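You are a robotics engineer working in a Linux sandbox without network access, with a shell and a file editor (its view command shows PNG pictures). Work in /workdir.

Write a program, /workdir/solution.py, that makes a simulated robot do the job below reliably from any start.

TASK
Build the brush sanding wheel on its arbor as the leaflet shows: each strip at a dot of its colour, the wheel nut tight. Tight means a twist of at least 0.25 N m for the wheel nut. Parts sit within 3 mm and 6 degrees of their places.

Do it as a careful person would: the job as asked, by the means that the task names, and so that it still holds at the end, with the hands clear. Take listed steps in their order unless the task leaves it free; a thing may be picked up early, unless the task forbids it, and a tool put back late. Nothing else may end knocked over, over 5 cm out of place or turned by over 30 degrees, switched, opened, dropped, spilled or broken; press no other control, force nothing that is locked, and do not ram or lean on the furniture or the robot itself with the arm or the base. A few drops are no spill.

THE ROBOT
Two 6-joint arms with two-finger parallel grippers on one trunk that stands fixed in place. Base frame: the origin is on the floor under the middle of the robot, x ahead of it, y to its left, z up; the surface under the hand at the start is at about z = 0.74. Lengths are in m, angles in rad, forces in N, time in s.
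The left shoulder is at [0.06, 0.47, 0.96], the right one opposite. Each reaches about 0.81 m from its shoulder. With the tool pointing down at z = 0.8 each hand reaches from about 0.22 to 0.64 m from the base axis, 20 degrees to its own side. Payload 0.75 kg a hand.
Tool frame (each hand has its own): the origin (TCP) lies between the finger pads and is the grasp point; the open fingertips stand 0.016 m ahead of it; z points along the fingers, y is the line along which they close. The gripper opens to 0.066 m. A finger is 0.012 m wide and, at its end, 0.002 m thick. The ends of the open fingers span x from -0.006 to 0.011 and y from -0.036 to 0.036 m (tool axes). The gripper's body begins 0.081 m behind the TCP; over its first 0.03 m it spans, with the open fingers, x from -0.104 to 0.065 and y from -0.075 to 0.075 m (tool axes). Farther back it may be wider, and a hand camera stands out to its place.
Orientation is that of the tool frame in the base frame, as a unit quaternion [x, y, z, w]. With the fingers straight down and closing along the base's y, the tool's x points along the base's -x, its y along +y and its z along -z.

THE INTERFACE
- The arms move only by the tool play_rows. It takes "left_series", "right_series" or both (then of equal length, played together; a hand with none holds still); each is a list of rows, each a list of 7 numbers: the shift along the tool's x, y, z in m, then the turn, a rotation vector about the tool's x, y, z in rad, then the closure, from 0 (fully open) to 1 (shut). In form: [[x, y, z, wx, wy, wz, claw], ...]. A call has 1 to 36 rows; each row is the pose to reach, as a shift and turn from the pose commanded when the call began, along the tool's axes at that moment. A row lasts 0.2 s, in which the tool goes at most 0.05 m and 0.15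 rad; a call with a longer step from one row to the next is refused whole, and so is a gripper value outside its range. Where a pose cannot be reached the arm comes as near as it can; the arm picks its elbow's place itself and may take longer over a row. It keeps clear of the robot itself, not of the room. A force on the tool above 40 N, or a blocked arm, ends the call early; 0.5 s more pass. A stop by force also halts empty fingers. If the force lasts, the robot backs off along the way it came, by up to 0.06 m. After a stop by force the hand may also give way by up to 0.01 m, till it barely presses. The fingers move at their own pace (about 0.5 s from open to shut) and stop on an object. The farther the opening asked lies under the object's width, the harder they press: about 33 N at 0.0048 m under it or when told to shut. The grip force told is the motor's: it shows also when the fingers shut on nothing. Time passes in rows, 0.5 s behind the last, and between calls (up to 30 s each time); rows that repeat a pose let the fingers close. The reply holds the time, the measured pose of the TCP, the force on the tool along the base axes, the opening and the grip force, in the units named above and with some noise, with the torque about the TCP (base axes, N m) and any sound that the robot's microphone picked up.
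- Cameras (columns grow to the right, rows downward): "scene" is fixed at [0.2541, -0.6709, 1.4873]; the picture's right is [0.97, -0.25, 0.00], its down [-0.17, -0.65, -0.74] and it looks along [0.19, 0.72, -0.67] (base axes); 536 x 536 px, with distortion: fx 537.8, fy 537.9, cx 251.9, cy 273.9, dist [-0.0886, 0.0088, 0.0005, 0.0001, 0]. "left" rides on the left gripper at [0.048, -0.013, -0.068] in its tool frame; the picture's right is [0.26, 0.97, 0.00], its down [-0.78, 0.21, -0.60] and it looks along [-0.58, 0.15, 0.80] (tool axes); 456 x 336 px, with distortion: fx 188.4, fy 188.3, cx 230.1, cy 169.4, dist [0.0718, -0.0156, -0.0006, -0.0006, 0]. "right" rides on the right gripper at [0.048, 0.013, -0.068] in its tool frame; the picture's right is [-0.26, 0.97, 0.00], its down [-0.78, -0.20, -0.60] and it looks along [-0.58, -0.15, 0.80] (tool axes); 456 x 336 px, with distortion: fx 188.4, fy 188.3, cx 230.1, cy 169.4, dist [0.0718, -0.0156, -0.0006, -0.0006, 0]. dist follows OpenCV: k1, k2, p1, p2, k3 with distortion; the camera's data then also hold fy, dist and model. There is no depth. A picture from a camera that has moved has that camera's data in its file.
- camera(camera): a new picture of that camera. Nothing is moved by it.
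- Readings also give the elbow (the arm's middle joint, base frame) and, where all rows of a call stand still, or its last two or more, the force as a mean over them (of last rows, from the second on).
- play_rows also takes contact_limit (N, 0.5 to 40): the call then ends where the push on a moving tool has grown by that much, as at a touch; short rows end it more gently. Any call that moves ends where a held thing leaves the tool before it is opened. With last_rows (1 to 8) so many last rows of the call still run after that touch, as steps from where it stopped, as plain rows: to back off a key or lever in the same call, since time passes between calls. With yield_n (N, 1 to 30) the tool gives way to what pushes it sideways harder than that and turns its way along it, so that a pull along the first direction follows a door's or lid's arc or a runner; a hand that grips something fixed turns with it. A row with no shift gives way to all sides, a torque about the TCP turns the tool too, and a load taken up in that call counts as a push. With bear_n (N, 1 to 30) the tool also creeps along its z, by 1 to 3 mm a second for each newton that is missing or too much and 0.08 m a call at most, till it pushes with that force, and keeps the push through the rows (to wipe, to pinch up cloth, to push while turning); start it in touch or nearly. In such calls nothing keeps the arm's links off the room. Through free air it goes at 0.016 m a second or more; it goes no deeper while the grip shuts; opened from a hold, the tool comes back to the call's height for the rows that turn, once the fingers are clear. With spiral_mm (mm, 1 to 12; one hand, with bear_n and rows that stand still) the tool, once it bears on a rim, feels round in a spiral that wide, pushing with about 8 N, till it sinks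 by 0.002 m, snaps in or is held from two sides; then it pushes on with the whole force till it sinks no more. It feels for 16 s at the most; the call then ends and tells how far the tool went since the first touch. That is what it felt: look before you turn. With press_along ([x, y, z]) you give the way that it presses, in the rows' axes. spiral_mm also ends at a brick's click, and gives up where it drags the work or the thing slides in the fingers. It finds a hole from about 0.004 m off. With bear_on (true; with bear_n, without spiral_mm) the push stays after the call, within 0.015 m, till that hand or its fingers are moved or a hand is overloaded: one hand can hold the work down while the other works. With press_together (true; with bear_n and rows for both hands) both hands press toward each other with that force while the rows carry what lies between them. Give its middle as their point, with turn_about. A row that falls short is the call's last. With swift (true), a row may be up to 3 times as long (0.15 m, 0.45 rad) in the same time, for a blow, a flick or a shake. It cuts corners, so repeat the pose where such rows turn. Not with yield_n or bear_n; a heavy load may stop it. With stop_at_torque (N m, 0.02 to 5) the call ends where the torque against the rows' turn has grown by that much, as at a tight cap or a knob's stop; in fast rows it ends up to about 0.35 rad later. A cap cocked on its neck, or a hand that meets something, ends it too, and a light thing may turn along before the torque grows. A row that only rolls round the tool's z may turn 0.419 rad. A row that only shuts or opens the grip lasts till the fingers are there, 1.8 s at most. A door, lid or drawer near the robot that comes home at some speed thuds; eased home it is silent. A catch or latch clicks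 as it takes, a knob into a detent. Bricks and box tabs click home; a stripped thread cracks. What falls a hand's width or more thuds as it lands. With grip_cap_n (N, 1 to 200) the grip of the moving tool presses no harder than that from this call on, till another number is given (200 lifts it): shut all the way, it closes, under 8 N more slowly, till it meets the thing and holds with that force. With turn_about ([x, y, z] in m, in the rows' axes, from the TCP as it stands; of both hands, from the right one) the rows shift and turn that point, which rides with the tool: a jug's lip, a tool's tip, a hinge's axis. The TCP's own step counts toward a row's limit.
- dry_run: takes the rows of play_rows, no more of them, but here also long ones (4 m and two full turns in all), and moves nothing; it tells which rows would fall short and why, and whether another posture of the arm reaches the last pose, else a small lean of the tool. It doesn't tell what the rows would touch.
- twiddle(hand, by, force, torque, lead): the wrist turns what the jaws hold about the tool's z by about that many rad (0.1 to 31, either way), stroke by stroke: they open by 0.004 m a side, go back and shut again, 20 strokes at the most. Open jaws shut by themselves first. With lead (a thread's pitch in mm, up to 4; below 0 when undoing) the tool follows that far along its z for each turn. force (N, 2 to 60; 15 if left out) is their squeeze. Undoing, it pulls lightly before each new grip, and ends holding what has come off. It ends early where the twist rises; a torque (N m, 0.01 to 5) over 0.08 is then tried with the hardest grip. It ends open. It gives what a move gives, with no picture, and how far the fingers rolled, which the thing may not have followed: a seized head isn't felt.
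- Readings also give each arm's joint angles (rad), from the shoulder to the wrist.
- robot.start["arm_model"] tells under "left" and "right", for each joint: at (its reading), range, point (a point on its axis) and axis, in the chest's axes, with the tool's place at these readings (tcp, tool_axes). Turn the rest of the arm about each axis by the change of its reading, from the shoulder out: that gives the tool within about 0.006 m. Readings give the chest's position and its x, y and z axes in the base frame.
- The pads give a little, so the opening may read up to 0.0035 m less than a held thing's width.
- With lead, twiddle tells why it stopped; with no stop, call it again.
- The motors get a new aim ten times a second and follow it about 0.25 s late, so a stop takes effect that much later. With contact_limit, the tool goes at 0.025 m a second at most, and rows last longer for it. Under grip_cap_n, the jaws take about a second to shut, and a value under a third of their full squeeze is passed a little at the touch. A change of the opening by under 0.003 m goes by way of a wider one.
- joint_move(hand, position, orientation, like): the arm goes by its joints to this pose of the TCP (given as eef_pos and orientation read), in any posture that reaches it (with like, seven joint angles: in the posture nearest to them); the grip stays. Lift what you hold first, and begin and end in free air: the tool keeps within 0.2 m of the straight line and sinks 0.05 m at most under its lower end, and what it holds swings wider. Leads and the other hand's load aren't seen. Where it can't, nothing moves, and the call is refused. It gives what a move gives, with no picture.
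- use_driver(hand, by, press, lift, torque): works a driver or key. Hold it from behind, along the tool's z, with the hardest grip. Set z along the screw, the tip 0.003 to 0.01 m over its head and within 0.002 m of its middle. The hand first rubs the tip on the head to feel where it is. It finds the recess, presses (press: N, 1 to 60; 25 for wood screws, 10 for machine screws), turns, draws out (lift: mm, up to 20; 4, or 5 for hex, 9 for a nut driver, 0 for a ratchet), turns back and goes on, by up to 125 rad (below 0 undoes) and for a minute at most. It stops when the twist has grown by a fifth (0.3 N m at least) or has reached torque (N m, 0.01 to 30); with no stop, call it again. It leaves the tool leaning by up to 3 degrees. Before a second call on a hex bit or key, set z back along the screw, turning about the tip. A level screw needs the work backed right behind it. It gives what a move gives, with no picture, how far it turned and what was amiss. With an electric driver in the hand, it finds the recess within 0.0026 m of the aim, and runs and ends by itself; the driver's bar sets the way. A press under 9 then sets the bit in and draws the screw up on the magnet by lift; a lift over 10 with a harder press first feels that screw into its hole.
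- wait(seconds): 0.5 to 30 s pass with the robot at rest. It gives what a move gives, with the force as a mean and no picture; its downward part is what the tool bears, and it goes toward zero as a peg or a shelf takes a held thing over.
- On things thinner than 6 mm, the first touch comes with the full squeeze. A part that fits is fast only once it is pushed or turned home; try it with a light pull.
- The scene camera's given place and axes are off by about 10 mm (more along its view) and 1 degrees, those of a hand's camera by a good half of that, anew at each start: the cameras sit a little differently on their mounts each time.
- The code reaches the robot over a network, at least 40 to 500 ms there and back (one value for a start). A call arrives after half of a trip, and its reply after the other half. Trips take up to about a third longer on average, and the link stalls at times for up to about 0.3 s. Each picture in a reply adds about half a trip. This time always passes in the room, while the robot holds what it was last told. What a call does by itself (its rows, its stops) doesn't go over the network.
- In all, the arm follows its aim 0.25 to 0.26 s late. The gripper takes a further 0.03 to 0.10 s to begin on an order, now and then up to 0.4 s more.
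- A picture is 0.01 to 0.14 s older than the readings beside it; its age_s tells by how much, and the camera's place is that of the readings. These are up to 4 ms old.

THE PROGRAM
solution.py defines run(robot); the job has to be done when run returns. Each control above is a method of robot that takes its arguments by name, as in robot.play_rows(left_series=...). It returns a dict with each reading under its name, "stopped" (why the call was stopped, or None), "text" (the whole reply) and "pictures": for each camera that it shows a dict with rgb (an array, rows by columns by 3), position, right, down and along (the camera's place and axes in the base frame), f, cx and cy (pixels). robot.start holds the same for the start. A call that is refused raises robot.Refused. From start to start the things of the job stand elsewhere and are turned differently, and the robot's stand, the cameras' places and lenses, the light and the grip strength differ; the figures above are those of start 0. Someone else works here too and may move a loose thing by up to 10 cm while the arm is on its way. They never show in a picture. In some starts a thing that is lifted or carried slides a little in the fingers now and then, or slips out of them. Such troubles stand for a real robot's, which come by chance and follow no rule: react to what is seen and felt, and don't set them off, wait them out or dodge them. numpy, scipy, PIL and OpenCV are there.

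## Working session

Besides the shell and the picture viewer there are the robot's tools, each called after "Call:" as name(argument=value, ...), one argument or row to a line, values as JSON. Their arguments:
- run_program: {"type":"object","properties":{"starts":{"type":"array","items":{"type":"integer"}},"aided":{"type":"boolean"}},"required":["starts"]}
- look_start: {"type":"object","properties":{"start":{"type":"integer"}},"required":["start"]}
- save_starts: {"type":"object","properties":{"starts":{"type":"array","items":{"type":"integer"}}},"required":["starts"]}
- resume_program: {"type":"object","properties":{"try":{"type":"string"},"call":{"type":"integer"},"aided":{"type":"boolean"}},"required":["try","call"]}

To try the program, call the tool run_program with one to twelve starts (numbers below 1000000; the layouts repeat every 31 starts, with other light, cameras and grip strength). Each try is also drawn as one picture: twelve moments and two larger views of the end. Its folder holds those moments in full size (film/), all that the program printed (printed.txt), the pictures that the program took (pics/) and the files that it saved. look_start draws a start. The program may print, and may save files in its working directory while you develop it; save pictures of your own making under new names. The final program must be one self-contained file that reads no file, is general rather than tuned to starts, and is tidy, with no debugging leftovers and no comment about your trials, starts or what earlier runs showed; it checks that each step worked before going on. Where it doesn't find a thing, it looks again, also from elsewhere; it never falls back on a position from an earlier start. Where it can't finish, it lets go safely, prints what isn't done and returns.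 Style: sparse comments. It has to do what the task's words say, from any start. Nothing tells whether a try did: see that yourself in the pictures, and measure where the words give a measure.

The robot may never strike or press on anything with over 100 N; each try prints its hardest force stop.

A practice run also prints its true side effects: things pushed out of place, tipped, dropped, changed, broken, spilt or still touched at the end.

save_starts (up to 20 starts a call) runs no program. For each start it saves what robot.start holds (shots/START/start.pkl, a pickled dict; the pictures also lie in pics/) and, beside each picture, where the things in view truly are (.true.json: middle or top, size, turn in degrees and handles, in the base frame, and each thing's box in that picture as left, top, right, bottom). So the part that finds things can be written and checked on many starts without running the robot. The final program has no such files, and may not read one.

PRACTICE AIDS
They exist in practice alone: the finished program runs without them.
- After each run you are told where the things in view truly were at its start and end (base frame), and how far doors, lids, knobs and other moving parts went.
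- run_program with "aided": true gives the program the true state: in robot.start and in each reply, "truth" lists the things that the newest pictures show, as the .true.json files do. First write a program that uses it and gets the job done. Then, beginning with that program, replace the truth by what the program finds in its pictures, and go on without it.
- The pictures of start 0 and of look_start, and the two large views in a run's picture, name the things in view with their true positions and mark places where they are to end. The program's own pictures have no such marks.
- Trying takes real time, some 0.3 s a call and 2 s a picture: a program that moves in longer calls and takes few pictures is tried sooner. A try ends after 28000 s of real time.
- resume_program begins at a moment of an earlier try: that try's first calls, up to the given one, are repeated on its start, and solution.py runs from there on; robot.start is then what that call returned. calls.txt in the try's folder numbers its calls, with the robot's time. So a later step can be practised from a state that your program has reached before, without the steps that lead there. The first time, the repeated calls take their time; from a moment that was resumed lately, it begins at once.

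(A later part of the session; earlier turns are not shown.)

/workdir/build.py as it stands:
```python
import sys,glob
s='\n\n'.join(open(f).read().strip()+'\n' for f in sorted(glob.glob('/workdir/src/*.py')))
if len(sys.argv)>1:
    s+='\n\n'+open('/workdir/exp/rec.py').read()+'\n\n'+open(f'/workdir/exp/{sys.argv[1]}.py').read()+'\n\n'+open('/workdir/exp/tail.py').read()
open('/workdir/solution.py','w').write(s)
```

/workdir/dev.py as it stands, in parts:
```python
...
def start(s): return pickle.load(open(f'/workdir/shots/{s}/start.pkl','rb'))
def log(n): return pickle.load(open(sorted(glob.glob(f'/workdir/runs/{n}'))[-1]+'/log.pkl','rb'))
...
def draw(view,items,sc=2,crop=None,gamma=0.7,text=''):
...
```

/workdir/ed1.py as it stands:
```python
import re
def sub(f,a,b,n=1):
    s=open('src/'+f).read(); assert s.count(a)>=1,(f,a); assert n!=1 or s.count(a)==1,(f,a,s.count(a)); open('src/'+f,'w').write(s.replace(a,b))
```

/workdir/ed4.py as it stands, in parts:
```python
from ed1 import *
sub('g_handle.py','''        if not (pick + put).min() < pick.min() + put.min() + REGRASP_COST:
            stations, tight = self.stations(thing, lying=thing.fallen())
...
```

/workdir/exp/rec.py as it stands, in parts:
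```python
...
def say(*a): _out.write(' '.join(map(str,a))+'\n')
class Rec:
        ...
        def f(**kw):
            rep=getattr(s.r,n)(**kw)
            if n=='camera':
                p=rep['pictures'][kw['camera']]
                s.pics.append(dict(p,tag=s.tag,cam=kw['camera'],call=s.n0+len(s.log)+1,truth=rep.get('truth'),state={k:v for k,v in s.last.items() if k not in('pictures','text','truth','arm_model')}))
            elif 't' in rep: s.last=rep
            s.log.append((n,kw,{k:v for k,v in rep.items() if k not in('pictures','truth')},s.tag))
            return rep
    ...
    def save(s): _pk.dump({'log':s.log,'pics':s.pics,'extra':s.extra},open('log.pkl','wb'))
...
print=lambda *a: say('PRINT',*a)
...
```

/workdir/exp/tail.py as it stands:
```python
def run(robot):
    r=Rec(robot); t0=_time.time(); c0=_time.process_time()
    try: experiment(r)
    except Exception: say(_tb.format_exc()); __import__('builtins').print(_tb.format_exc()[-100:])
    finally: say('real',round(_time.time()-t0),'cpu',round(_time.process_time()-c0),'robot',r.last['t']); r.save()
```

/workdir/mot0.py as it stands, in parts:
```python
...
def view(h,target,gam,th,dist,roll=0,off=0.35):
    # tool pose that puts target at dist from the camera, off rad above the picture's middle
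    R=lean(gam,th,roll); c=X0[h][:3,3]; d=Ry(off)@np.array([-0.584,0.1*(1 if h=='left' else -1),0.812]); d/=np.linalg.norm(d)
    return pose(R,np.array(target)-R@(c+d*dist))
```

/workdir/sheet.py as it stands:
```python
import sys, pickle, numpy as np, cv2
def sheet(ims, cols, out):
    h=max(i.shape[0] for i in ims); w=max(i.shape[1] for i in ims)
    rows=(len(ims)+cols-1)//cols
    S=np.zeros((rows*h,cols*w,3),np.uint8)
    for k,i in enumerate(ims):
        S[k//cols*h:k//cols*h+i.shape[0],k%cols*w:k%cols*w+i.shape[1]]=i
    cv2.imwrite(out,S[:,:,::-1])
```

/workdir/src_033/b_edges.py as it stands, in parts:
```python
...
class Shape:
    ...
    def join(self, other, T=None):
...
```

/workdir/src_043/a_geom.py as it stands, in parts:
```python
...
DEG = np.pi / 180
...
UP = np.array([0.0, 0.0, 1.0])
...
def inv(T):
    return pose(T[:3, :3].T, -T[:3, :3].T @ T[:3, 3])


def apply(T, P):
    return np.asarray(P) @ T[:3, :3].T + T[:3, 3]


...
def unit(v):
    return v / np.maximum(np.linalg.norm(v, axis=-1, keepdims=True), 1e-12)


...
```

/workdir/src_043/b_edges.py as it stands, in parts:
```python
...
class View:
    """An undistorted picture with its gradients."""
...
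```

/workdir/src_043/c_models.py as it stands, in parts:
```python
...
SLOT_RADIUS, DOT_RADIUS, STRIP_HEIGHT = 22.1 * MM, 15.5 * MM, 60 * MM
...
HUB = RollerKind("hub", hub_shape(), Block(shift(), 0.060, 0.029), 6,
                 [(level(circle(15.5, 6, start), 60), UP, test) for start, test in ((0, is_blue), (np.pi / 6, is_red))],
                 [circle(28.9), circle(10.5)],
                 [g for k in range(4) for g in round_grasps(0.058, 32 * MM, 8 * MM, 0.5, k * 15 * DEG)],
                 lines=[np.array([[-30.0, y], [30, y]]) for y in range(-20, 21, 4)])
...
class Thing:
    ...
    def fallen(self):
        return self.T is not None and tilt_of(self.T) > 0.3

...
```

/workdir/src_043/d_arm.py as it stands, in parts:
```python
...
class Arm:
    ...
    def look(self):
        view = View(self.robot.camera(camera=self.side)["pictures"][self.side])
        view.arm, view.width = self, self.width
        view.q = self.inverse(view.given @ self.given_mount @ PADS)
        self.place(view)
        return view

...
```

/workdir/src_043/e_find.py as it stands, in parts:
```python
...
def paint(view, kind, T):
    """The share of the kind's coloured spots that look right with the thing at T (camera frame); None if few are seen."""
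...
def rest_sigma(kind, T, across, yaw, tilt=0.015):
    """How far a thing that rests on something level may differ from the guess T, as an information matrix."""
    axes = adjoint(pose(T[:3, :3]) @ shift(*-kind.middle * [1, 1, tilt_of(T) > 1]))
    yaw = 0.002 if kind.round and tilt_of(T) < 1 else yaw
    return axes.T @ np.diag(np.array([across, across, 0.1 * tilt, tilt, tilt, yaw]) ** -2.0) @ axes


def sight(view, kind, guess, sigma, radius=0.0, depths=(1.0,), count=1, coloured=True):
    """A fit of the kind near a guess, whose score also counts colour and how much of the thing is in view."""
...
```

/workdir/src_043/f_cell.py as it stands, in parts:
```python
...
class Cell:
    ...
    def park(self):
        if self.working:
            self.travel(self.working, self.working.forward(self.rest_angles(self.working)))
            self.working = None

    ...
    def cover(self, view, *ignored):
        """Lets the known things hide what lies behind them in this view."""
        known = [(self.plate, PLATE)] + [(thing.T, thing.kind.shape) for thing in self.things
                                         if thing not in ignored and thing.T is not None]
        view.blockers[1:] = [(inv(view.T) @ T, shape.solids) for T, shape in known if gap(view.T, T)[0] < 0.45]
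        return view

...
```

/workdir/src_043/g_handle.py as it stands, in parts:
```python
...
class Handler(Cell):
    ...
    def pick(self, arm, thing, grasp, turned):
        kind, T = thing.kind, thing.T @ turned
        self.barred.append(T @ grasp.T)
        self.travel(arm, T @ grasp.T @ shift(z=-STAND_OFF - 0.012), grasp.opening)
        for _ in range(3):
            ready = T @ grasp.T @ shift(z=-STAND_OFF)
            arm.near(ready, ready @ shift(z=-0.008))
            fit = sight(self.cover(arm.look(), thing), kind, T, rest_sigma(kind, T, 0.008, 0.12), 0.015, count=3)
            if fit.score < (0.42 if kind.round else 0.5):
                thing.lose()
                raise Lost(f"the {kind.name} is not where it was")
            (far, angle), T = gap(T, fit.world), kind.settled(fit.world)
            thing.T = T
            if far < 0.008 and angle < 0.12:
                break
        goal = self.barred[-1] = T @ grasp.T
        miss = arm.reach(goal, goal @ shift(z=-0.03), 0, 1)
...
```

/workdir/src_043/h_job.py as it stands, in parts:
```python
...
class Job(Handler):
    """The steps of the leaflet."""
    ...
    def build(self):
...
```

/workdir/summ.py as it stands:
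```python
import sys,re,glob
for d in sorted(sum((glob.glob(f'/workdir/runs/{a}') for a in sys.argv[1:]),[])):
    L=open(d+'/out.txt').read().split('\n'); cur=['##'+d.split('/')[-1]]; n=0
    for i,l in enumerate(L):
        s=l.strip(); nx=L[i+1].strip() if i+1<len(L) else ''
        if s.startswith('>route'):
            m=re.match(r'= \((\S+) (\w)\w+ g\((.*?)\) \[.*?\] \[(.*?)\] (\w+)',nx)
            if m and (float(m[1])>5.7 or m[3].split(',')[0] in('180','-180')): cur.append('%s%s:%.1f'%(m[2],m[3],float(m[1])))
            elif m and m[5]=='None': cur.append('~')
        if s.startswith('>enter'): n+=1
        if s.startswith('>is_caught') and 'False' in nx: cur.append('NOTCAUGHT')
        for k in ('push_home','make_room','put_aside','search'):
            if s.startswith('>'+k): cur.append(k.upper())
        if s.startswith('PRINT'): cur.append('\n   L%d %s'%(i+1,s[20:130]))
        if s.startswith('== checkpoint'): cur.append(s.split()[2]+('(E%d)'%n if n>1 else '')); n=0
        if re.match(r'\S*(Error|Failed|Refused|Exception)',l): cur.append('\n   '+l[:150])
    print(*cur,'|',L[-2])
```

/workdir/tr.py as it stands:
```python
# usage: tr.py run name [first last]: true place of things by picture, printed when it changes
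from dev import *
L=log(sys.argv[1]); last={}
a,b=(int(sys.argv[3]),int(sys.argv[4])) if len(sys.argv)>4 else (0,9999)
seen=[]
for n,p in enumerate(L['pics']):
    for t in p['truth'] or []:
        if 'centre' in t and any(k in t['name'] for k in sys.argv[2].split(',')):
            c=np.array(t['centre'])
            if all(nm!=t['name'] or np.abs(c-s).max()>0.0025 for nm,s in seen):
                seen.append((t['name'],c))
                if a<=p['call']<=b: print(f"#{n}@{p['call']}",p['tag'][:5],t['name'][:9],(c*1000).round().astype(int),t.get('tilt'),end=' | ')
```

Call:
run_program(
  starts=[1038,1045,1046,1047],
  aided=true,
)

```text
start 1038: the program ran to its end; ended at 465 s after 170 calls; force stops 1, the hardest at 40 N; side effects: none; picture: runs/044_start1038/film.png
truly, at the start (base frame, m): spacer collar middle [0.439, -0.214, 0.748], turned -92.0 degrees; flange middle [0.408, 0.106, 0.745], turned 12.0 degrees; flange middle [0.546, 0.167, 0.745], turned -16.0 degrees; slotted hub middle [0.603, -0.086, 0.77], turned 74.0 degrees; coarse brush strip middle [0.42, 0.39, 0.778], turned -104.0 degrees; coarse brush strip middle [0.459, 0.381, 0.778], turned -104.0 degrees; coarse brush strip middle [0.498, 0.371, 0.778], turned -104.0 degrees; coarse brush strip middle [0.537, 0.362, 0.778], turned -104.0 degrees; coarse brush strip middle [0.576, 0.352, 0.778], turned -104.0 degrees; coarse brush strip middle [0.615, 0.343, 0.778], turned -104.0 degrees; fine brush strip middle [0.551, -0.259, 0.778], turned -103.0 degrees; fine brush strip middle [0.59, -0.268, 0.778], turned -103.0 degrees; fine brush strip middle [0.629, -0.277, 0.778], turned -103.0 degrees; fine brush strip middle [0.668, -0.287, 0.778], turned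 -103.0 degrees; fine brush strip middle [0.707, -0.296, 0.778], turned -103.0 degrees; fine brush strip middle [0.746, -0.305, 0.778], turned -103.0 degrees
truly, at the end (base frame, m): flange middle [0.408, 0.106, 0.745], turned 12.0 degrees; flange middle [0.525, 0.032, 0.775], turned -5.0 degrees; slotted hub middle [0.525, 0.032, 0.81], turned -31.0 degrees; coarse brush strip middle [0.42, 0.39, 0.778], turned -104.0 degrees; coarse brush strip middle [0.459, 0.381, 0.778], turned -104.0 degrees; coarse brush strip middle [0.498, 0.371, 0.778], turned -104.0 degrees; coarse brush strip middle [0.537, 0.362, 0.778], turned -104.0 degrees; coarse brush strip middle [0.576, 0.352, 0.778], turned -104.0 degrees; coarse brush strip middle [0.615, 0.343, 0.778], turned -104.0 degrees; fine brush strip middle [0.551, -0.259, 0.778], turned -103.0 degrees; fine brush strip middle [0.59, -0.268, 0.778], turned -103.0 degrees; fine brush strip middle [0.629, -0.277, 0.778], turned -103.0 degrees; fine brush strip middle [0.668, -0.287, 0.778], turned -103.0 degrees; fine brush strip middle [0.707, -0.296, 0.778], turned -103.0 degrees; fine brush strip middle [0.746, -0.305, 0.778], turned -103.0 degrees; wheel nut middle [0.357, -0.014, 0.752], turned -69.0 degrees

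start 1045: the program ran to its end; ended at 336 s after 132 calls; force stops 0; side effects: none; picture: runs/044_start1045/film.png
truly, at the start (base frame, m): spacer collar middle [0.339, 0.245, 0.748], turned 148.0 degrees; flange middle [0.603, 0.151, 0.745], turned -18.0 degrees; flange middle [0.369, 0.03, 0.745], turned 6.0 degrees; slotted hub middle [0.494, 0.206, 0.77], turned 70.0 degrees; coarse brush strip middle [0.505, 0.31, 0.778], turned -55.0 degrees; coarse brush strip middle [0.538, 0.333, 0.778], turned -55.0 degrees; coarse brush strip middle [0.57, 0.356, 0.778], turned -55.0 degrees; coarse brush strip middle [0.603, 0.379, 0.778], turned -55.0 degrees; coarse brush strip middle [0.635, 0.403, 0.778], turned -55.0 degrees; coarse brush strip middle [0.668, 0.426, 0.778], turned -55.0 degrees; fine brush strip middle [0.302, -0.22, 0.778], turned -84.0 degrees; fine brush strip middle [0.342, -0.216, 0.778], turned -84.0 degrees; fine brush strip middle [0.381, -0.212, 0.778], turned -84.0 degrees; fine brush strip middle [0.421, -0.207, 0.778], turned -84.0 degrees; fine brush strip middle [0.461, -0.203, 0.778], turned -84.0 degrees; fine brush strip middle [0.501, -0.199, 0.778], turned -84.0 degrees
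truly, at the end (base frame, m): flange middle [0.525, 0.032, 0.775], turned 13.0 degrees; flange middle [0.369, 0.03, 0.745], turned 6.0 degrees; slotted hub middle [0.525, 0.032, 0.81], turned -30.0 degrees; coarse brush strip middle [0.505, 0.31, 0.778], turned -55.0 degrees; coarse brush strip middle [0.538, 0.333, 0.778], turned -55.0 degrees; coarse brush strip middle [0.57, 0.356, 0.778], turned -55.0 degrees; coarse brush strip middle [0.603, 0.379, 0.778], turned -55.0 degrees; coarse brush strip middle [0.635, 0.403, 0.778], turned -55.0 degrees; coarse brush strip middle [0.668, 0.426, 0.778], turned -55.0 degrees; fine brush strip middle [0.302, -0.22, 0.778], turned -84.0 degrees; fine brush strip middle [0.342, -0.216, 0.778], turned -84.0 degrees; fine brush strip middle [0.381, -0.212, 0.778], turned -84.0 degrees; fine brush strip middle [0.421, -0.207, 0.778], turned -84.0 degrees; fine brush strip middle [0.461, -0.203, 0.778], turned -84.0 degrees; fine brush strip middle [0.501, -0.199, 0.778], turned -84.0 degrees; wheel nut middle [0.503, -0.097, 0.752], turned -29.0 degrees

start 1046: the program ran to its end; ended at 560 s after 216 calls; force stops 0; side effects: none; picture: runs/044_start1046/film.png
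truly, at the start (base frame, m): spacer collar middle [0.618, -0.074, 0.748], turned -100.0 degrees; flange middle [0.491, 0.158, 0.745], turned 146.0 degrees; flange middle [0.418, -0.004, 0.745], turned 170.0 degrees; slotted hub middle [0.544, -0.127, 0.77], turned -111.0 degrees; coarse brush strip middle [0.478, 0.292, 0.778], turned -84.0 degrees; coarse brush strip middle [0.518, 0.296, 0.778], turned -84.0 degrees; coarse brush strip middle [0.557, 0.3, 0.778], turned -84.0 degrees; coarse brush strip middle [0.597, 0.304, 0.778], turned -84.0 degrees; coarse brush strip middle [0.637, 0.308, 0.778], turned -84.0 degrees; coarse brush strip middle [0.677, 0.312, 0.778], turned -84.0 degrees; fine brush strip middle [0.411, -0.325, 0.778], turned -78.0 degrees; fine brush strip middle [0.45, -0.317, 0.778], turned -78.0 degrees; fine brush strip middle [0.489, -0.308, 0.778], turned -78.0 degrees; fine brush strip middle [0.528, -0.3, 0.778], turned -78.0 degrees; fine brush strip middle [0.568, -0.291, 0.778], turned -78.0 degrees; fine brush strip middle [0.607, -0.283, 0.778], turned -78.0 degrees
truly, at the end (base frame, m): flange middle [0.575, 0.032, 0.775], turned 97.0 degrees; flange middle [0.418, -0.004, 0.745], turned 170.0 degrees; slotted hub middle [0.575, 0.032, 0.81], turned 30.0 degrees; coarse brush strip middle [0.478, 0.292, 0.778], turned -84.0 degrees; coarse brush strip middle [0.518, 0.296, 0.778], turned -84.0 degrees; coarse brush strip middle [0.557, 0.3, 0.778], turned -84.0 degrees; coarse brush strip middle [0.597, 0.304, 0.778], turned -84.0 degrees; coarse brush strip middle [0.637, 0.308, 0.778], turned -84.0 degrees; coarse brush strip middle [0.677, 0.312, 0.778], turned -84.0 degrees; fine brush strip middle [0.411, -0.325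, 0.778], turned -78.0 degrees; fine brush strip middle [0.45, -0.317, 0.778], turned -78.0 degrees; fine brush strip middle [0.489, -0.308, 0.778], turned -78.0 degrees; fine brush strip middle [0.528, -0.3, 0.778], turned -78.0 degrees; fine brush strip middle [0.568, -0.291, 0.778], turned -78.0 degrees; fine brush strip middle [0.607, -0.283, 0.778], turned -78.0 degrees; wheel nut middle [0.427, -0.08, 0.752], turned -174.0 degrees

start 1047: the program ran to its end; ended at 321 s after 140 calls; force stops 0; side effects: none; picture: runs/044_start1047/film.png
truly, at the start (base frame, m): spacer collar middle [0.33, -0.027, 0.748], turned 110.0 degrees; flange middle [0.244, 0.291, 0.745], turned 96.0 degrees; flange middle [0.522, -0.079, 0.745], turned -150.0 degrees; slotted hub middle [0.586, 0.162, 0.77], turned -126.0 degrees; coarse brush strip middle [0.442, 0.384, 0.778], turned -121.0 degrees; coarse brush strip middle [0.476, 0.363, 0.778], turned -121.0 degrees; coarse brush strip middle [0.511, 0.342, 0.778], turned -121.0 degrees; coarse brush strip middle [0.545, 0.322, 0.778], turned -121.0 degrees; coarse brush strip middle [0.579, 0.301, 0.778], turned -121.0 degrees; coarse brush strip middle [0.613, 0.28, 0.778], turned -121.0 degrees; fine brush strip middle [0.476, -0.291, 0.778], turned -92.0 degrees; fine brush strip middle [0.516, -0.292, 0.778], turned -92.0 degrees; fine brush strip middle [0.556, -0.294, 0.778], turned -92.0 degrees; fine brush strip middle [0.596, -0.295, 0.778], turned -92.0 degrees; fine brush strip middle [0.636, -0.297, 0.778], turned -92.0 degrees; fine brush strip middle [0.676, -0.299, 0.778], turned -92.0 degrees
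truly, at the end (base frame, m): flange middle [0.244, 0.291, 0.745], turned 96.0 degrees; flange middle [0.525, 0.032, 0.775], turned -170.0 degrees; slotted hub middle [0.525, 0.032, 0.81], turned -150.0 degrees; coarse brush strip middle [0.442, 0.384, 0.778], turned -121.0 degrees; coarse brush strip middle [0.476, 0.363, 0.778], turned -121.0 degrees; coarse brush strip middle [0.511, 0.342, 0.778], turned -121.0 degrees; coarse brush strip middle [0.545, 0.322, 0.778], turned -121.0 degrees; coarse brush strip middle [0.579, 0.301, 0.778], turned -121.0 degrees; coarse brush strip middle [0.613, 0.28, 0.778], turned -121.0 degrees; fine brush strip middle [0.476, -0.291, 0.778], turned -92.0 degrees; fine brush strip middle [0.516, -0.292, 0.778], turned -92.0 degrees; fine brush strip middle [0.556, -0.294, 0.778], turned -92.0 degrees; fine brush strip middle [0.596, -0.295, 0.778], turned -92.0 degrees; fine brush strip middle [0.636, -0.297, 0.778], turned -92.0 degrees; fine brush strip middle [0.676, -0.299, 0.778], turned -92.0 degrees; wheel nut middle [0.349, -0.17, 0.752], turned 155.0 degrees
```

```bash
cd /workdir && cp solution_043.py solution.py && python3 summ.py '044*' | cut -c1-220
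```

```text
##044_start1038 stock s1 f2 
   L69 the hub is not where it was. SEARCH 
   L82 the hub is not where it was. SEARCH ~ 
   L98 the right arm stopped in row 3 (right hand): the force on the tool passed its limit at 40 N (the readings are  PUT_ASIDE h3 | real 435 cpu 36 robot 464.7
##044_start1045 stock s1 f2 h3 | real 315 cpu 29 robot 335.5
##044_start1046 stock MAKE_ROOM ~ s1 f2 
   L94 the hub is not where it was. SEARCH 
   L107 the hub is not where it was. SEARCH 
   L120 the hub is not where it was. SEARCH ~ h3 | real 520 cpu 45 robot 559.9
##044_start1047 stock s1 f2(E2) h3 | real 302 cpu 27 robot 320.9
```

```bash
cd /workdir && sed -n 58,104p runs/044_start1038/out.txt | cut -c1-140 | sed 's/^ *//' | paste -sd'|'; echo; python3 tr.py 044_start1038 hub; echo; echo; sed -n 84,140p runs/044_start1046/out.txt | cut -c1-140 | sed 's/^ *//'| paste -sd'|'; python3 tr.py 044_start1046 hub; grep -n "^def sight" -A32 src/*.py | cut -d- -f3-
```

```text
>keep_handy flange @110 t283|>get_at flange @110 t283|>attempt hub . . @110 t283|>slide_on hub @110 t283|>get_at hub @110 t283|>route hub . 0.1092 @110 t283|= (1.402 right g(29,45) [0.0 0.0 0.0 180] [524.2 31.4 780.4 180] 0)|>pick right hub g(29,45) [0.0 0.0 0.0 180] @110 t283|see#38 hub 0.44 446 [ 1.1 -0.6  0.5  1.6 -2.4  2.8]|! Lost the hub is not where it was|! Lost the hub is not where it was|PRINT Trying again: the hub is not where it was.|>slide_on hub @114 t299|>get_at hub @114 t299|>search hub @114 t299|>spot . hub @120 t310|spotted 3 (array([602.4, -86.8, 769.4]), 'up', array([-0.,  0., 10.]), 'x', array([ 9.6, -2.7, -0. ]))|= True|>route hub . 0.1092 @120 t310|= (1.58 right g(15,50) [0.0 0.0 0.0 -120] [524.2 31.4 780.4 -120] 0)|>pick right hub g(15,50) [0.0 0.0 0.0 -120] @120 t310|see#42 hub 0.26 189 [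 0.4 -0.4  0.6  4.3 -7.8 -1.1]|! Lost the hub is not where it was|! Lost the hub is not where it was|PRINT Trying again: the hub is not where it was.|>slide_on hub @123 t318|>get_at hub @123 t318|>search hub @123 t318|>spot . hub @129 t331|spotted 3 (array([602.5, -86.6, 769.4]), 'up', array([-0.,  0., 10.]), 'x', array([ 9.6, -2.7, -0. ]))|= True|>route hub . 0.1092 @129 t331|= (3.409 right g(0,35) [0.0 0.0 0.0 -120] [370.0 -120.0 740.0 120] None)|>pick right hub g(0,35) [0.0 0.0 0.0 -120] @129 t331|see#46 hub 0.81 433 [ 0.8 -0.   1.1  5.4 -4.7 -5.2]|miss [ 0.1 -0.6 -0.1]|>set_down right [370.0 -120.0 740.0 120] 0.066 @135 t351|>regain @136 t353|! Stopped the right arm stopped in row 3 (right hand): the force on the tool passed its limit at 40 N (the readings are from after the st|! Stopped the right arm stopped in row 3 (right hand): the force on the tool passed its limit at 40 N (the readings are from after the sto|PRINT Trying again: the right arm stopped in row 3 (right hand): the force on the tool passed its limit at 40 N (the readings are from after|>put_aside right @137 t354|>lift_out right @137 t354|= True|>set_down right [370.0 -120.0 740.0 120] 0.066 @138 t360|miss [-2.   0.8 -3.1]|>slide_on hub @145 t382

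#0@4  slotted h [603 -86 770] 0 | #47@149 pick slotted h [ 370 -120  770] 0 | #48@156 check slotted h [522  31 898] 1 | #49@167 is_se slotted h [525  32 810] 0 | 

>get_at flange @140 t323|>attempt hub . . @140 t323|>slide_on hub @140 t323|>get_at hub @140 t323|>route hub . 0.1092 @140 t323|= (1.675 left g(44,45) [0.0 0.0 0.0 0] [575.1 36.3 779.9 121] 0)|>pick left hub g(44,45) [0.0 0.0 0.0 0] @140 t323|see#42 hub 0.10 434 [-0.9  1.4 -0.7 -7.6  1.4 -4. ]|! Lost the hub is not where it was|! Lost the hub is not where it was|PRINT Trying again: the hub is not where it was.|>slide_on hub @143 t330|>get_at hub @143 t330|>search hub @143 t330|>spot . hub @152 t362|spotted 3 (array([ 369.8, -161.4,  768.8]), 'up', array([-0., -0., 10.]), 'x', array([10., -0., -0.]))|= True|>route hub . 0.1092 @152 t362|= (1.978 right g(29,55) [0.0 0.0 0.0 120] [575.1 36.3 779.9 -179] 0)|>pick right hub g(29,55) [0.0 0.0 0.0 120] @152 t362|see#46 hub 0.13 153 [ 2.2 -0.6 -0.2  2.1 -5.9 -3.2]|! Lost the hub is not where it was|! Lost the hub is not where it was|PRINT Trying again: the hub is not where it was.|>slide_on hub @156 t375|>get_at hub @156 t375|>search hub @156 t375|>spot . hub @164 t400|spotted 3 (array([ 371.1, -164.8,  768.5]), 'up', array([-0., -0., 10.]), 'x', array([10. ,  0.1, -0. ]))|= True|>route hub . 0.1092 @164 t400|= (2.042 right g(0,55) [0.0 0.0 0.0 180] [575.1 36.3 779.9 -119] 0)|>pick right hub g(0,55) [0.0 0.0 0.0 180] @164 t400|see#50 hub 0.22 148 [ 2.  -2.1 -0.1 -5.8 -8.4 -8.1]|! Lost the hub is not where it was|! Lost the hub is not where it was|PRINT Trying again: the hub is not where it was.|>slide_on hub @168 t414|>get_at hub @168 t414|>search hub @168 t414|>spot . hub @176 t440|spotted 3 (array([ 371.4, -165.6,  768.6]), 'up', array([ 0., -0., 10.]), 'x', array([10.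 ,  0.1,  0. ]))|= True|>route hub . 0.1092 @176 t440|= (2.688 right g(0,30) [0.0 0.0 0.0 0] [330.0 -60.0 740.0 165] None)|>pick right hub g(0,30) [0.0 0.0 0.0 0] @176 t440|see#54 hub 0.93 434 [ 0.6  0.6 -0.6  6.  -3.6 -0.5]|miss [ 1.2 -1.  -0.7]|>set_down right [330.0 -60.0 740.0 165] 0.066 @182 t459|>check_hold right @184 t469|held#55 3 best 0.90 [ 0.8  0.3  0.1  7.3 -2.4  0.5]|miss [-0.4 -3.4 -2.5]|miss [-0.2 -1.7 -2.6]|>get_at hub @191 t486|>route hub . 0.1092 @191 t486|= (0.6409 left g(29,40) [0.0 0.0 0.0 -120] [575.1 36.3 779.9 121] 0)|>pick left hub g(29,40) [0.0 0.0 0.0 -120] @191 t486
#0@4  slotted h [ 544 -127  770] 0 | #33@78 check slotted h [ 366 -165  790] 0 | #34@86 pick slotted h [ 368 -163  770] 0 | #47@158 searc slotted h [ 369 -167  770] 0 | #55@185 check slotted h [327 -67 788] 1 | #56@195 pick slotted h [330 -65 770] 0 | #57@202 check slotted h [574  33 897] 1 | #58@213 is_se slotted h [575  32 810] 0 | src/e_find.py:118:def sight(view, kind, guess, sigma, radius=0.0, depths=(1.0,), count=1, coloured=True):
    """A fit of the kind near a guess, whose score also counts colour and how much of the thing is in view."""
    fits = refine(view, kind.shape, guess, sigma, radius, depths, count)
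    for fit in fits:
        colour = paint(view, kind, fit.T) if coloured else 1.0
        fit.score *= 0.8 if colour is None else min(1.0, 0.15 + 1.1 * colour)
        fit.score *= min(1.0, fit.count / (0.3 * len(kind.shape.facing(fit.T)[0]) + 10))
        fit.world = view.T @ fit.T
    return max(fits, key=lambda fit: fit.score)


def dot_places(view, z, centre, half, cell=1.5 * MM):
    """Likely places (score, x, y, yaw) of the hub's ring of alternating dots."""
    rgb, seen, P = ground_map(view, z, centre, half, cell)
    rgb = rgb / view.white
    blueness = ((rgb[..., 2] - rgb[..., 0]) / (rgb.sum(2) + 0.3) * seen).astype(np.float32)
    s = np.arange(-14, 15) * cell
    w = s[:, None] + 1j * s
    ring = np.exp(-((np.abs(w) - DOT_RADIUS) / 0.0025) ** 2)
    kernel = ring / ring.sum() * np.exp(6j * np.angle(w))
    answer = sum(k * cv2.filter2D(blueness, -1, part(kernel).astype(np.float32)) for k, part in ((1, np.real), (1j, np.imag)))
    score = np.abs(answer).astype(np.float32)
    return [(score[i], *P[i][:2], np.angle(answer[i]) / 6) for i in peaks(score, 2, 21, 0.02)]


def foreground(view, z):
    """The middle of the near part of the picture, on the plane at height z."""
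    ray = view.on_plane(view.c - [0, 40], z) - view.T[:3, 3]
    return view.T[:3, 3] + ray * min(1.0, 0.3 / np.linalg.norm(ray))


def find_round(views, kind, floor=TABLE):
    """Poses of upright things of a round kind, the surest first."""
```

```bash
cd /workdir && grep -n "^def paint" -A14 src/e_find.py | head -34; python3 - <<'E'
from dev import *
ims=[]
for run,ns in (('044_start1038',(38,42,46)),('044_start1046',(42,46,50))):
    L=log(run)
    for n in ns:
        v=View(L['pics'][n]); f=[x for x in L['extra']['fits'] if x[0]==n][0]
        im=draw(v,[(HUB.shape,f[3])],sc=1,text=f'{run[-4:]} #{n} {f[4]:.2f} paint {paint(v,HUB,f[3])}'[:34])
        ims.append(cv2.resize(im,(400,295),interpolation=cv2.INTER_AREA))
from PIL import Image
Image.fromarray(np.vstack([np.hstack(ims[:3]),np.hstack(ims[3:])])).save('v/hub44.png')
E
```

```text
98:def paint(view, kind, T):
99-    """The share of the kind's coloured spots that look right with the thing at T (camera frame); None if few are seen."""
100-    eye, shares, counts = inv(T)[:3, 3], [], []
101-    for points, normal, test in kind.spots:
102-        P = points * MM
103-        P = P[(unit(eye - P) @ normal > 0.12) & view.sees(apply(T, P))]
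104-        P = P[~hidden(P + 0.5 * MM * normal, eye, kind.shape.solids)]
105-        hits = test(view.sample(view.soft, view.project(apply(T, P))) / view.white)
106-        shares.append(hits.sum() / max(len(hits), 1))
107-        counts.append(min(len(hits), 5))
108-    return np.average(shares, weights=counts) if sum(counts) >= 4 else None
109-
110-
111-def rest_sigma(kind, T, across, yaw, tilt=0.015):
112-    """How far a thing that rests on something level may differ from the guess T, as an information matrix."""
--
324:def painted(views, kind, T):
325-    shares = [paint(view, kind, inv(view.T) @ T) for view in views]
326-    return np.mean([s for s in shares if s is not None] or [0.0])
327-
328-
329-def find_leaflet(views, plate):
330-    """The leaflet's pose: its foot is a long line behind the plate, along which its outline is slid."""
331-    foot, yaws, lines = [np.array([[0, -220.0], [0, 220]])], np.arange(-21, 22, 1.5) * DEG, []
332-    for view in views:
333-        lines += outline_places(view, foot, TABLE, plate[:2, 3] + [0.17, 0], (0.12, 0.45), 0.004, yaws, 2)
334-    options = []
335-    for _, x, y, yaw in sorted((line for line in lines if line[1] > plate[0, 3] + 0.07), reverse=True)[:8]:
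336-        T = shift(x, y, TABLE) @ turn(yaw) @ shift(y=plate[1, 3] - y)
337-        steps, score = np.arange(-0.15, 0.15, 0.003), 0
338-        for view in views:
```

View /workdir/v/hub44.png

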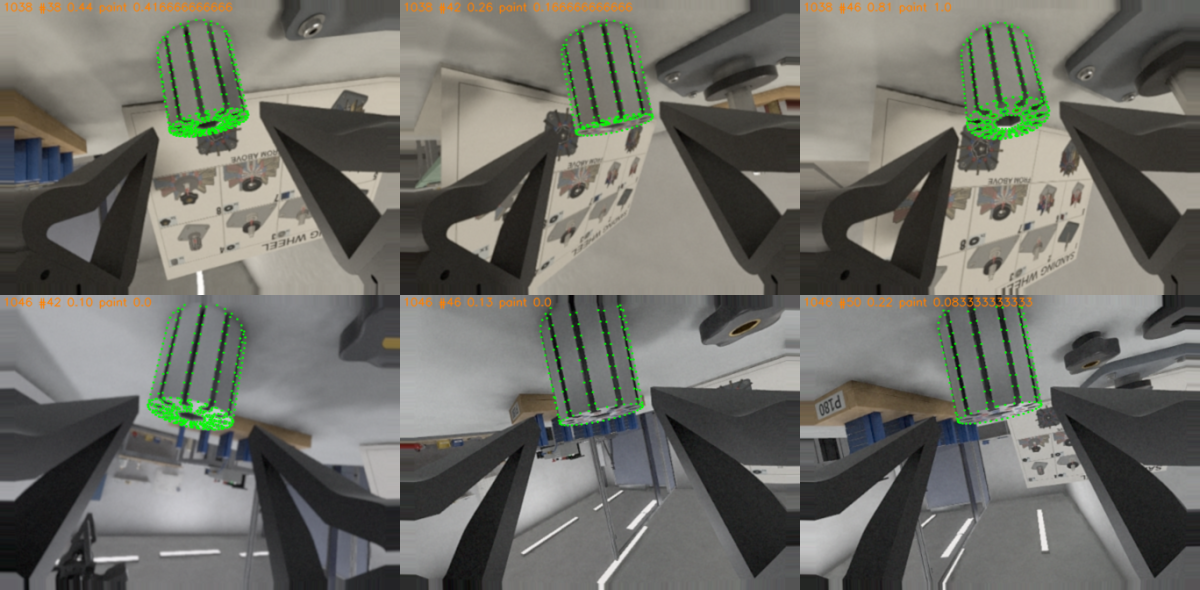

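```bash
cd /workdir && python3 - <<'E'
from dev import *
import re
rows=[]
for d in sorted(glob.glob('runs/03[39]_*')+glob.glob('runs/04[24]_*')+glob.glob('runs/021_*')):
    try: L=pickle.load(open(d+'/log.pkl','rb'))
    except Exception: continue
    for n,name,g,T,sc in L['extra']['fits']:
        if name=='hub' and L['pics'][n]['tag']=='pick':
            tr=[t for t in L['pics'][n]['truth'] or [] if t['name']=='slotted hub']
            v=View(L['pics'][n]); v.blockers=[]
            W=v.given@T
            if not tr or tr[0]['tilt']>5 or np.linalg.norm(apply(W,HUB.middle)[:2]-tr[0]['centre'][:2])>0.04 : continue
            e=unit(inv(T)[:3,3]-[0,0,0.06])[2]; p=paint(v,HUB,T)
            rows.append((round(e,2),None if p is None else round(p,2),round(sc,2)))
rows.sort(key=lambda r:r[0]); print(len(rows)); print(' '.join(f'{a}:{b}/{c}' for a,b,c in rows))
E
grep -h ">pick .* hub" runs/039*/out.txt runs/042*/out.txt runs/033*/out.txt | sed 's/.*g([-0-9]*,\([0-9]*\)).*/\1/' | sort -n | uniq -c | paste -sd' '
```

```text
67
0.14:0.0/0.13 0.15:0.08/0.22 0.18:0.17/0.26 0.22:0.33/0.43 0.28:0.42/0.44 0.3:0.67/0.71 0.3:0.0/0.1 0.31:0.67/0.71 0.31:0.5/0.58 0.32:1.0/0.77 0.37:1.0/0.83 0.38:1.0/0.77 0.38:1.0/0.81 0.38:1.0/0.82 0.38:1.0/0.72 0.39:0.75/0.76 0.4:1.0/0.8 0.4:0.83/0.87 0.45:1.0/0.79 0.45:0.5/0.62 0.46:1.0/0.81 0.47:1.0/0.82 0.47:1.0/0.79 0.49:1.0/0.87 0.49:1.0/0.88 0.49:0.92/0.86 0.49:1.0/0.81 0.5:1.0/0.81 0.5:1.0/0.87 0.52:1.0/0.89 0.52:0.75/0.86 0.52:1.0/0.86 0.53:1.0/0.88 0.54:1.0/0.9 0.54:1.0/0.9 0.54:1.0/0.87 0.54:1.0/0.85 0.55:1.0/0.86 0.55:1.0/0.86 0.55:1.0/0.88 0.55:1.0/0.87 0.55:1.0/0.89 0.56:1.0/0.83 0.56:1.0/0.96 0.56:1.0/0.85 0.56:1.0/0.86 0.56:1.0/0.82 0.56:1.0/0.83 0.56:1.0/0.87 0.56:1.0/0.89 0.56:1.0/0.93 0.57:1.0/0.87 0.57:1.0/0.86 0.57:1.0/0.87 0.57:1.0/0.82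 0.57:1.0/0.76 0.57:1.0/0.83 0.57:0.75/0.88 0.58:1.0/0.93 0.58:1.0/0.87 0.58:1.0/0.95 0.58:1.0/0.86 0.58:1.0/0.85 0.58:1.0/0.85 0.59:1.0/0.79 0.6:1.0/0.91 0.6:1.0/0.86
     29 30       4 35       5 40       3 45       1 50       1 60       1 112
```

```bash
cd /workdir && python3 - <<'E'
from ed1 import sub
sub('g_handle.py','''            fit = sight(self.cover(arm.look(), thing), kind, T, rest_sigma(kind, T, 0.008, 0.12), 0.015, count=3)
''','''            view = self.cover(arm.look(), thing)
            dots_edge_on = kind is HUB and not thing.fallen() and unit(view.T[:3, 3] - apply(T, STRIP_HEIGHT * UP))[2] < 0.35
            fit = sight(view, kind, T, rest_sigma(kind, T, 0.008, 0.12), 0.015, count=3, coloured=not dots_edge_on)
''')
E
cat > exp/e13.py <<'E'
class _Done(BaseException): pass
def _stop(*a): raise _Done()
Job.fill=_stop
def experiment(r):
    hub=[t for t in r.start['truth'] if t['name']=='slotted hub']
    if not (hub and hub[0]['centre'][1]<-0.08):
        for g in HUB.grasps:
            g.cost+=4*(np.arccos(-g.T[2,2])<52*DEG)
        say('forced steep')
    job=Job(r)
    try: job.build()
    except _Done: job.park()
E
awk 'length>130' src/*.py | wc -l; python3 build.py e13
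```

```text
0
```

Call:
run_program(
  starts=[1038,1046,1045,1047],
  aided=true,
)

```text
start 1038: the program ran to its end; ended at 390 s after 144 calls; force stops 0; side effects: none; picture: runs/045_start1038/film.png
truly, at the start (base frame, m): spacer collar middle [0.439, -0.214, 0.748], turned -92.0 degrees; flange middle [0.408, 0.106, 0.745], turned 12.0 degrees; flange middle [0.546, 0.167, 0.745], turned -16.0 degrees; slotted hub middle [0.603, -0.086, 0.77], turned 74.0 degrees; coarse brush strip middle [0.42, 0.39, 0.778], turned -104.0 degrees; coarse brush strip middle [0.459, 0.381, 0.778], turned -104.0 degrees; coarse brush strip middle [0.498, 0.371, 0.778], turned -104.0 degrees; coarse brush strip middle [0.537, 0.362, 0.778], turned -104.0 degrees; coarse brush strip middle [0.576, 0.352, 0.778], turned -104.0 degrees; coarse brush strip middle [0.615, 0.343, 0.778], turned -104.0 degrees; fine brush strip middle [0.551, -0.259, 0.778], turned -103.0 degrees; fine brush strip middle [0.59, -0.268, 0.778], turned -103.0 degrees; fine brush strip middle [0.629, -0.277, 0.778], turned -103.0 degrees; fine brush strip middle [0.668, -0.287, 0.778], turned -103.0 degrees; fine brush strip middle [0.707, -0.296, 0.778], turned -103.0 degrees; fine brush strip middle [0.746, -0.305, 0.778], turned -103.0 degrees
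truly, at the end (base frame, m): spacer collar middle [0.525, 0.032, 0.762], turned -136.0 degrees; flange middle [0.408, 0.106, 0.745], turned 12.0 degrees; flange middle [0.525, 0.032, 0.775], turned -5.0 degrees; slotted hub middle [0.525, 0.032, 0.81], turned 90.0 degrees; coarse brush strip middle [0.42, 0.39, 0.778], turned -104.0 degrees; coarse brush strip middle [0.459, 0.381, 0.778], turned -104.0 degrees; coarse brush strip middle [0.498, 0.371, 0.778], turned -104.0 degrees; coarse brush strip middle [0.537, 0.362, 0.778], turned -104.0 degrees; coarse brush strip middle [0.576, 0.352, 0.778], turned -104.0 degrees; coarse brush strip middle [0.615, 0.343, 0.778], turned -104.0 degrees; fine brush strip middle [0.551, -0.259, 0.778], turned -103.0 degrees; fine brush strip middle [0.59, -0.268, 0.778], turned -103.0 degrees; fine brush strip middle [0.629, -0.277, 0.778], turned -103.0 degrees; fine brush strip middle [0.668, -0.287, 0.778], turned -103.0 degrees; fine brush strip middle [0.707, -0.296, 0.778], turned -103.0 degrees; fine brush strip middle [0.746, -0.305, 0.778], turned -103.0 degrees

start 1046: the program ran to its end; ended at 383 s after 162 calls; force stops 0; side effects: none; picture: runs/045_start1046/film.png
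truly, at the start (base frame, m): spacer collar middle [0.618, -0.074, 0.748], turned -100.0 degrees; flange middle [0.491, 0.158, 0.745], turned 146.0 degrees; flange middle [0.418, -0.004, 0.745], turned 170.0 degrees; slotted hub middle [0.544, -0.127, 0.77], turned -111.0 degrees; coarse brush strip middle [0.478, 0.292, 0.778], turned -84.0 degrees; coarse brush strip middle [0.518, 0.296, 0.778], turned -84.0 degrees; coarse brush strip middle [0.557, 0.3, 0.778], turned -84.0 degrees; coarse brush strip middle [0.597, 0.304, 0.778], turned -84.0 degrees; coarse brush strip middle [0.637, 0.308, 0.778], turned -84.0 degrees; coarse brush strip middle [0.677, 0.312, 0.778], turned -84.0 degrees; fine brush strip middle [0.411, -0.325, 0.778], turned -78.0 degrees; fine brush strip middle [0.45, -0.317, 0.778], turned -78.0 degrees; fine brush strip middle [0.489, -0.308, 0.778], turned -78.0 degrees; fine brush strip middle [0.528, -0.3, 0.778], turned -78.0 degrees; fine brush strip middle [0.568, -0.291, 0.778], turned -78.0 degrees; fine brush strip middle [0.607, -0.283, 0.778], turned -78.0 degrees
truly, at the end (base frame, m): flange middle [0.491, 0.158, 0.745], turned 146.0 degrees; flange middle [0.575, 0.032, 0.775], turned 151.0 degrees; slotted hub middle [0.575, 0.032, 0.81], turned -150.0 degrees; coarse brush strip middle [0.478, 0.292, 0.778], turned -84.0 degrees; coarse brush strip middle [0.518, 0.296, 0.778], turned -84.0 degrees; coarse brush strip middle [0.557, 0.3, 0.778], turned -84.0 degrees; coarse brush strip middle [0.597, 0.304, 0.778], turned -84.0 degrees; coarse brush strip middle [0.637, 0.308, 0.778], turned -84.0 degrees; coarse brush strip middle [0.677, 0.312, 0.778], turned -84.0 degrees; fine brush strip middle [0.411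, -0.325, 0.778], turned -78.0 degrees; fine brush strip middle [0.45, -0.317, 0.778], turned -78.0 degrees; fine brush strip middle [0.489, -0.308, 0.778], turned -78.0 degrees; fine brush strip middle [0.528, -0.3, 0.778], turned -78.0 degrees; fine brush strip middle [0.568, -0.291, 0.778], turned -78.0 degrees; fine brush strip middle [0.607, -0.283, 0.778], turned -78.0 degrees; wheel nut middle [0.427, -0.08, 0.752], turned -174.0 degrees

start 1045: the program ran to its end; ended at 325 s after 128 calls; force stops 0; side effects: none; picture: runs/045_start1045/film.png
truly, at the start (base frame, m): spacer collar middle [0.339, 0.245, 0.748], turned 148.0 degrees; flange middle [0.603, 0.151, 0.745], turned -18.0 degrees; flange middle [0.369, 0.03, 0.745], turned 6.0 degrees; slotted hub middle [0.494, 0.206, 0.77], turned 70.0 degrees; coarse brush strip middle [0.505, 0.31, 0.778], turned -55.0 degrees; coarse brush strip middle [0.538, 0.333, 0.778], turned -55.0 degrees; coarse brush strip middle [0.57, 0.356, 0.778], turned -55.0 degrees; coarse brush strip middle [0.603, 0.379, 0.778], turned -55.0 degrees; coarse brush strip middle [0.635, 0.403, 0.778], turned -55.0 degrees; coarse brush strip middle [0.668, 0.426, 0.778], turned -55.0 degrees; fine brush strip middle [0.302, -0.22, 0.778], turned -84.0 degrees; fine brush strip middle [0.342, -0.216, 0.778], turned -84.0 degrees; fine brush strip middle [0.381, -0.212, 0.778], turned -84.0 degrees; fine brush strip middle [0.421, -0.207, 0.778], turned -84.0 degrees; fine brush strip middle [0.461, -0.203, 0.778], turned -84.0 degrees; fine brush strip middle [0.501, -0.199, 0.778], turned -84.0 degrees
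truly, at the end (base frame, m): flange middle [0.525, 0.032, 0.775], turned 15.0 degrees; flange middle [0.369, 0.03, 0.745], turned 6.0 degrees; slotted hub middle [0.525, 0.032, 0.81], turned -30.0 degrees; coarse brush strip middle [0.505, 0.31, 0.778], turned -55.0 degrees; coarse brush strip middle [0.538, 0.333, 0.778], turned -55.0 degrees; coarse brush strip middle [0.57, 0.356, 0.778], turned -55.0 degrees; coarse brush strip middle [0.603, 0.379, 0.778], turned -55.0 degrees; coarse brush strip middle [0.635, 0.403, 0.778], turned -55.0 degrees; coarse brush strip middle [0.668, 0.426, 0.778], turned -55.0 degrees; fine brush strip middle [0.302, -0.22, 0.778], turned -84.0 degrees; fine brush strip middle [0.342, -0.216, 0.778], turned -84.0 degrees; fine brush strip middle [0.381, -0.212, 0.778], turned -84.0 degrees; fine brush strip middle [0.421, -0.207, 0.778], turned -84.0 degrees; fine brush strip middle [0.461, -0.203, 0.778], turned -84.0 degrees; fine brush strip middle [0.501, -0.199, 0.778], turned -84.0 degrees; wheel nut middle [0.503, -0.097, 0.752], turned -29.0 degrees

start 1047: the program ran to its end; ended at 340 s after 146 calls; force stops 0; side effects: none; picture: runs/045_start1047/film.png
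truly, at the start (base frame, m): spacer collar middle [0.33, -0.027, 0.748], turned 110.0 degrees; flange middle [0.244, 0.291, 0.745], turned 96.0 degrees; flange middle [0.522, -0.079, 0.745], turned -150.0 degrees; slotted hub middle [0.586, 0.162, 0.77], turned -126.0 degrees; coarse brush strip middle [0.442, 0.384, 0.778], turned -121.0 degrees; coarse brush strip middle [0.476, 0.363, 0.778], turned -121.0 degrees; coarse brush strip middle [0.511, 0.342, 0.778], turned -121.0 degrees; coarse brush strip middle [0.545, 0.322, 0.778], turned -121.0 degrees; coarse brush strip middle [0.579, 0.301, 0.778], turned -121.0 degrees; coarse brush strip middle [0.613, 0.28, 0.778], turned -121.0 degrees; fine brush strip middle [0.476, -0.291, 0.778], turned -92.0 degrees; fine brush strip middle [0.516, -0.292, 0.778], turned -92.0 degrees; fine brush strip middle [0.556, -0.294, 0.778], turned -92.0 degrees; fine brush strip middle [0.596, -0.295, 0.778], turned -92.0 degrees; fine brush strip middle [0.636, -0.297, 0.778], turned -92.0 degrees; fine brush strip middle [0.676, -0.299, 0.778], turned -92.0 degrees
truly, at the end (base frame, m): flange middle [0.244, 0.291, 0.745], turned 96.0 degrees; flange middle [0.525, 0.032, 0.775], turned -170.0 degrees; slotted hub middle [0.525, 0.032, 0.81], turned 150.0 degrees; coarse brush strip middle [0.442, 0.384, 0.778], turned -121.0 degrees; coarse brush strip middle [0.476, 0.363, 0.778], turned -121.0 degrees; coarse brush strip middle [0.511, 0.342, 0.778], turned -121.0 degrees; coarse brush strip middle [0.545, 0.322, 0.778], turned -121.0 degrees; coarse brush strip middle [0.579, 0.301, 0.778], turned -121.0 degrees; coarse brush strip middle [0.613, 0.28, 0.778], turned -121.0 degrees; fine brush strip middle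 [0.476, -0.291, 0.778], turned -92.0 degrees; fine brush strip middle [0.516, -0.292, 0.778], turned -92.0 degrees; fine brush strip middle [0.556, -0.294, 0.778], turned -92.0 degrees; fine brush strip middle [0.596, -0.295, 0.778], turned -92.0 degrees; fine brush strip middle [0.636, -0.297, 0.778], turned -92.0 degrees; fine brush strip middle [0.676, -0.299, 0.778], turned -92.0 degrees; wheel nut middle [0.349, -0.17, 0.752], turned 155.0 degrees
```

```bash
cd /workdir && cp solution_043.py solution.py && python3 summ.py '045*' | cut -c1-220; for d in runs/045*; do echo $d $(grep -c "forced steep" $d/out.txt); grep -A1 -h ">pick .* hub" $d/out.txt | grep -v '^--' | sed 's/^ *//' | cut -c1-44 | paste -sd'|'; done
```

```text
##045_start1038 stock 
   L20 the spacer collar slipped out of the fingers. SEARCH s1 f2 h3 | real 374 cpu 31 robot 389.5
##045_start1045 stock s1 f2 h3 | real 330 cpu 31 robot 325.0
##045_start1046 stock MAKE_ROOM ~ s1 f2 h3 | real 386 cpu 36 robot 382.9
##045_start1047 stock s1(E3) f2 h3 | real 360 cpu 30 robot 339.7
runs/045_start1038 0
>pick right hub g(29,45) [0.0 0.0 0.0 180] @|see#42 hub 0.73 445 [ 1.  -0.6  0.2  2.8 -2.
runs/045_start1045 1
>pick left hub g(44,55) [0.0 0.0 0.0 180] @1|see#38 hub 0.82 165 [-1.1  0.  -0.3  7.6 -4.
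runs/045_start1046 0
>pick right hub g(29,30) [0.0 0.0 0.0 180] @|see#32 hub 0.86 429 [ 0.3 -0.1 -0.8 -1.2 -4.|>pick left hub g(44,45) [0.0 0.0 0.0 0] @140|see#42 hub 0.70 430 [-1.2  1.5 -0.7 -7.7  2.
runs/045_start1047 1
>pick left hub g(44,55) [0.0 0.0 0.0 120] @1|see#40 hub 0.86 148 [ 1.2 -0.  -0.5 -0.3 -1.
```

```bash
cd /workdir && python3 build.py && diff solution.py solution_043.py; grep -c "open(\|pickle\|truth" solution.py; cp solution.py solution_046.py; rm -rf src_046; cp -r src src_046
```

```text
1603,1605c1603
<             view = self.cover(arm.look(), thing)
<             dots_edge_on = kind is HUB and not thing.fallen() and unit(view.T[:3, 3] - apply(T, STRIP_HEIGHT * UP))[2] < 0.35
<             fit = sight(view, kind, T, rest_sigma(kind, T, 0.008, 0.12), 0.015, count=3, coloured=not dots_edge_on)
---
>             fit = sight(self.cover(arm.look(), thing), kind, T, rest_sigma(kind, T, 0.008, 0.12), 0.015, count=3)
0
```

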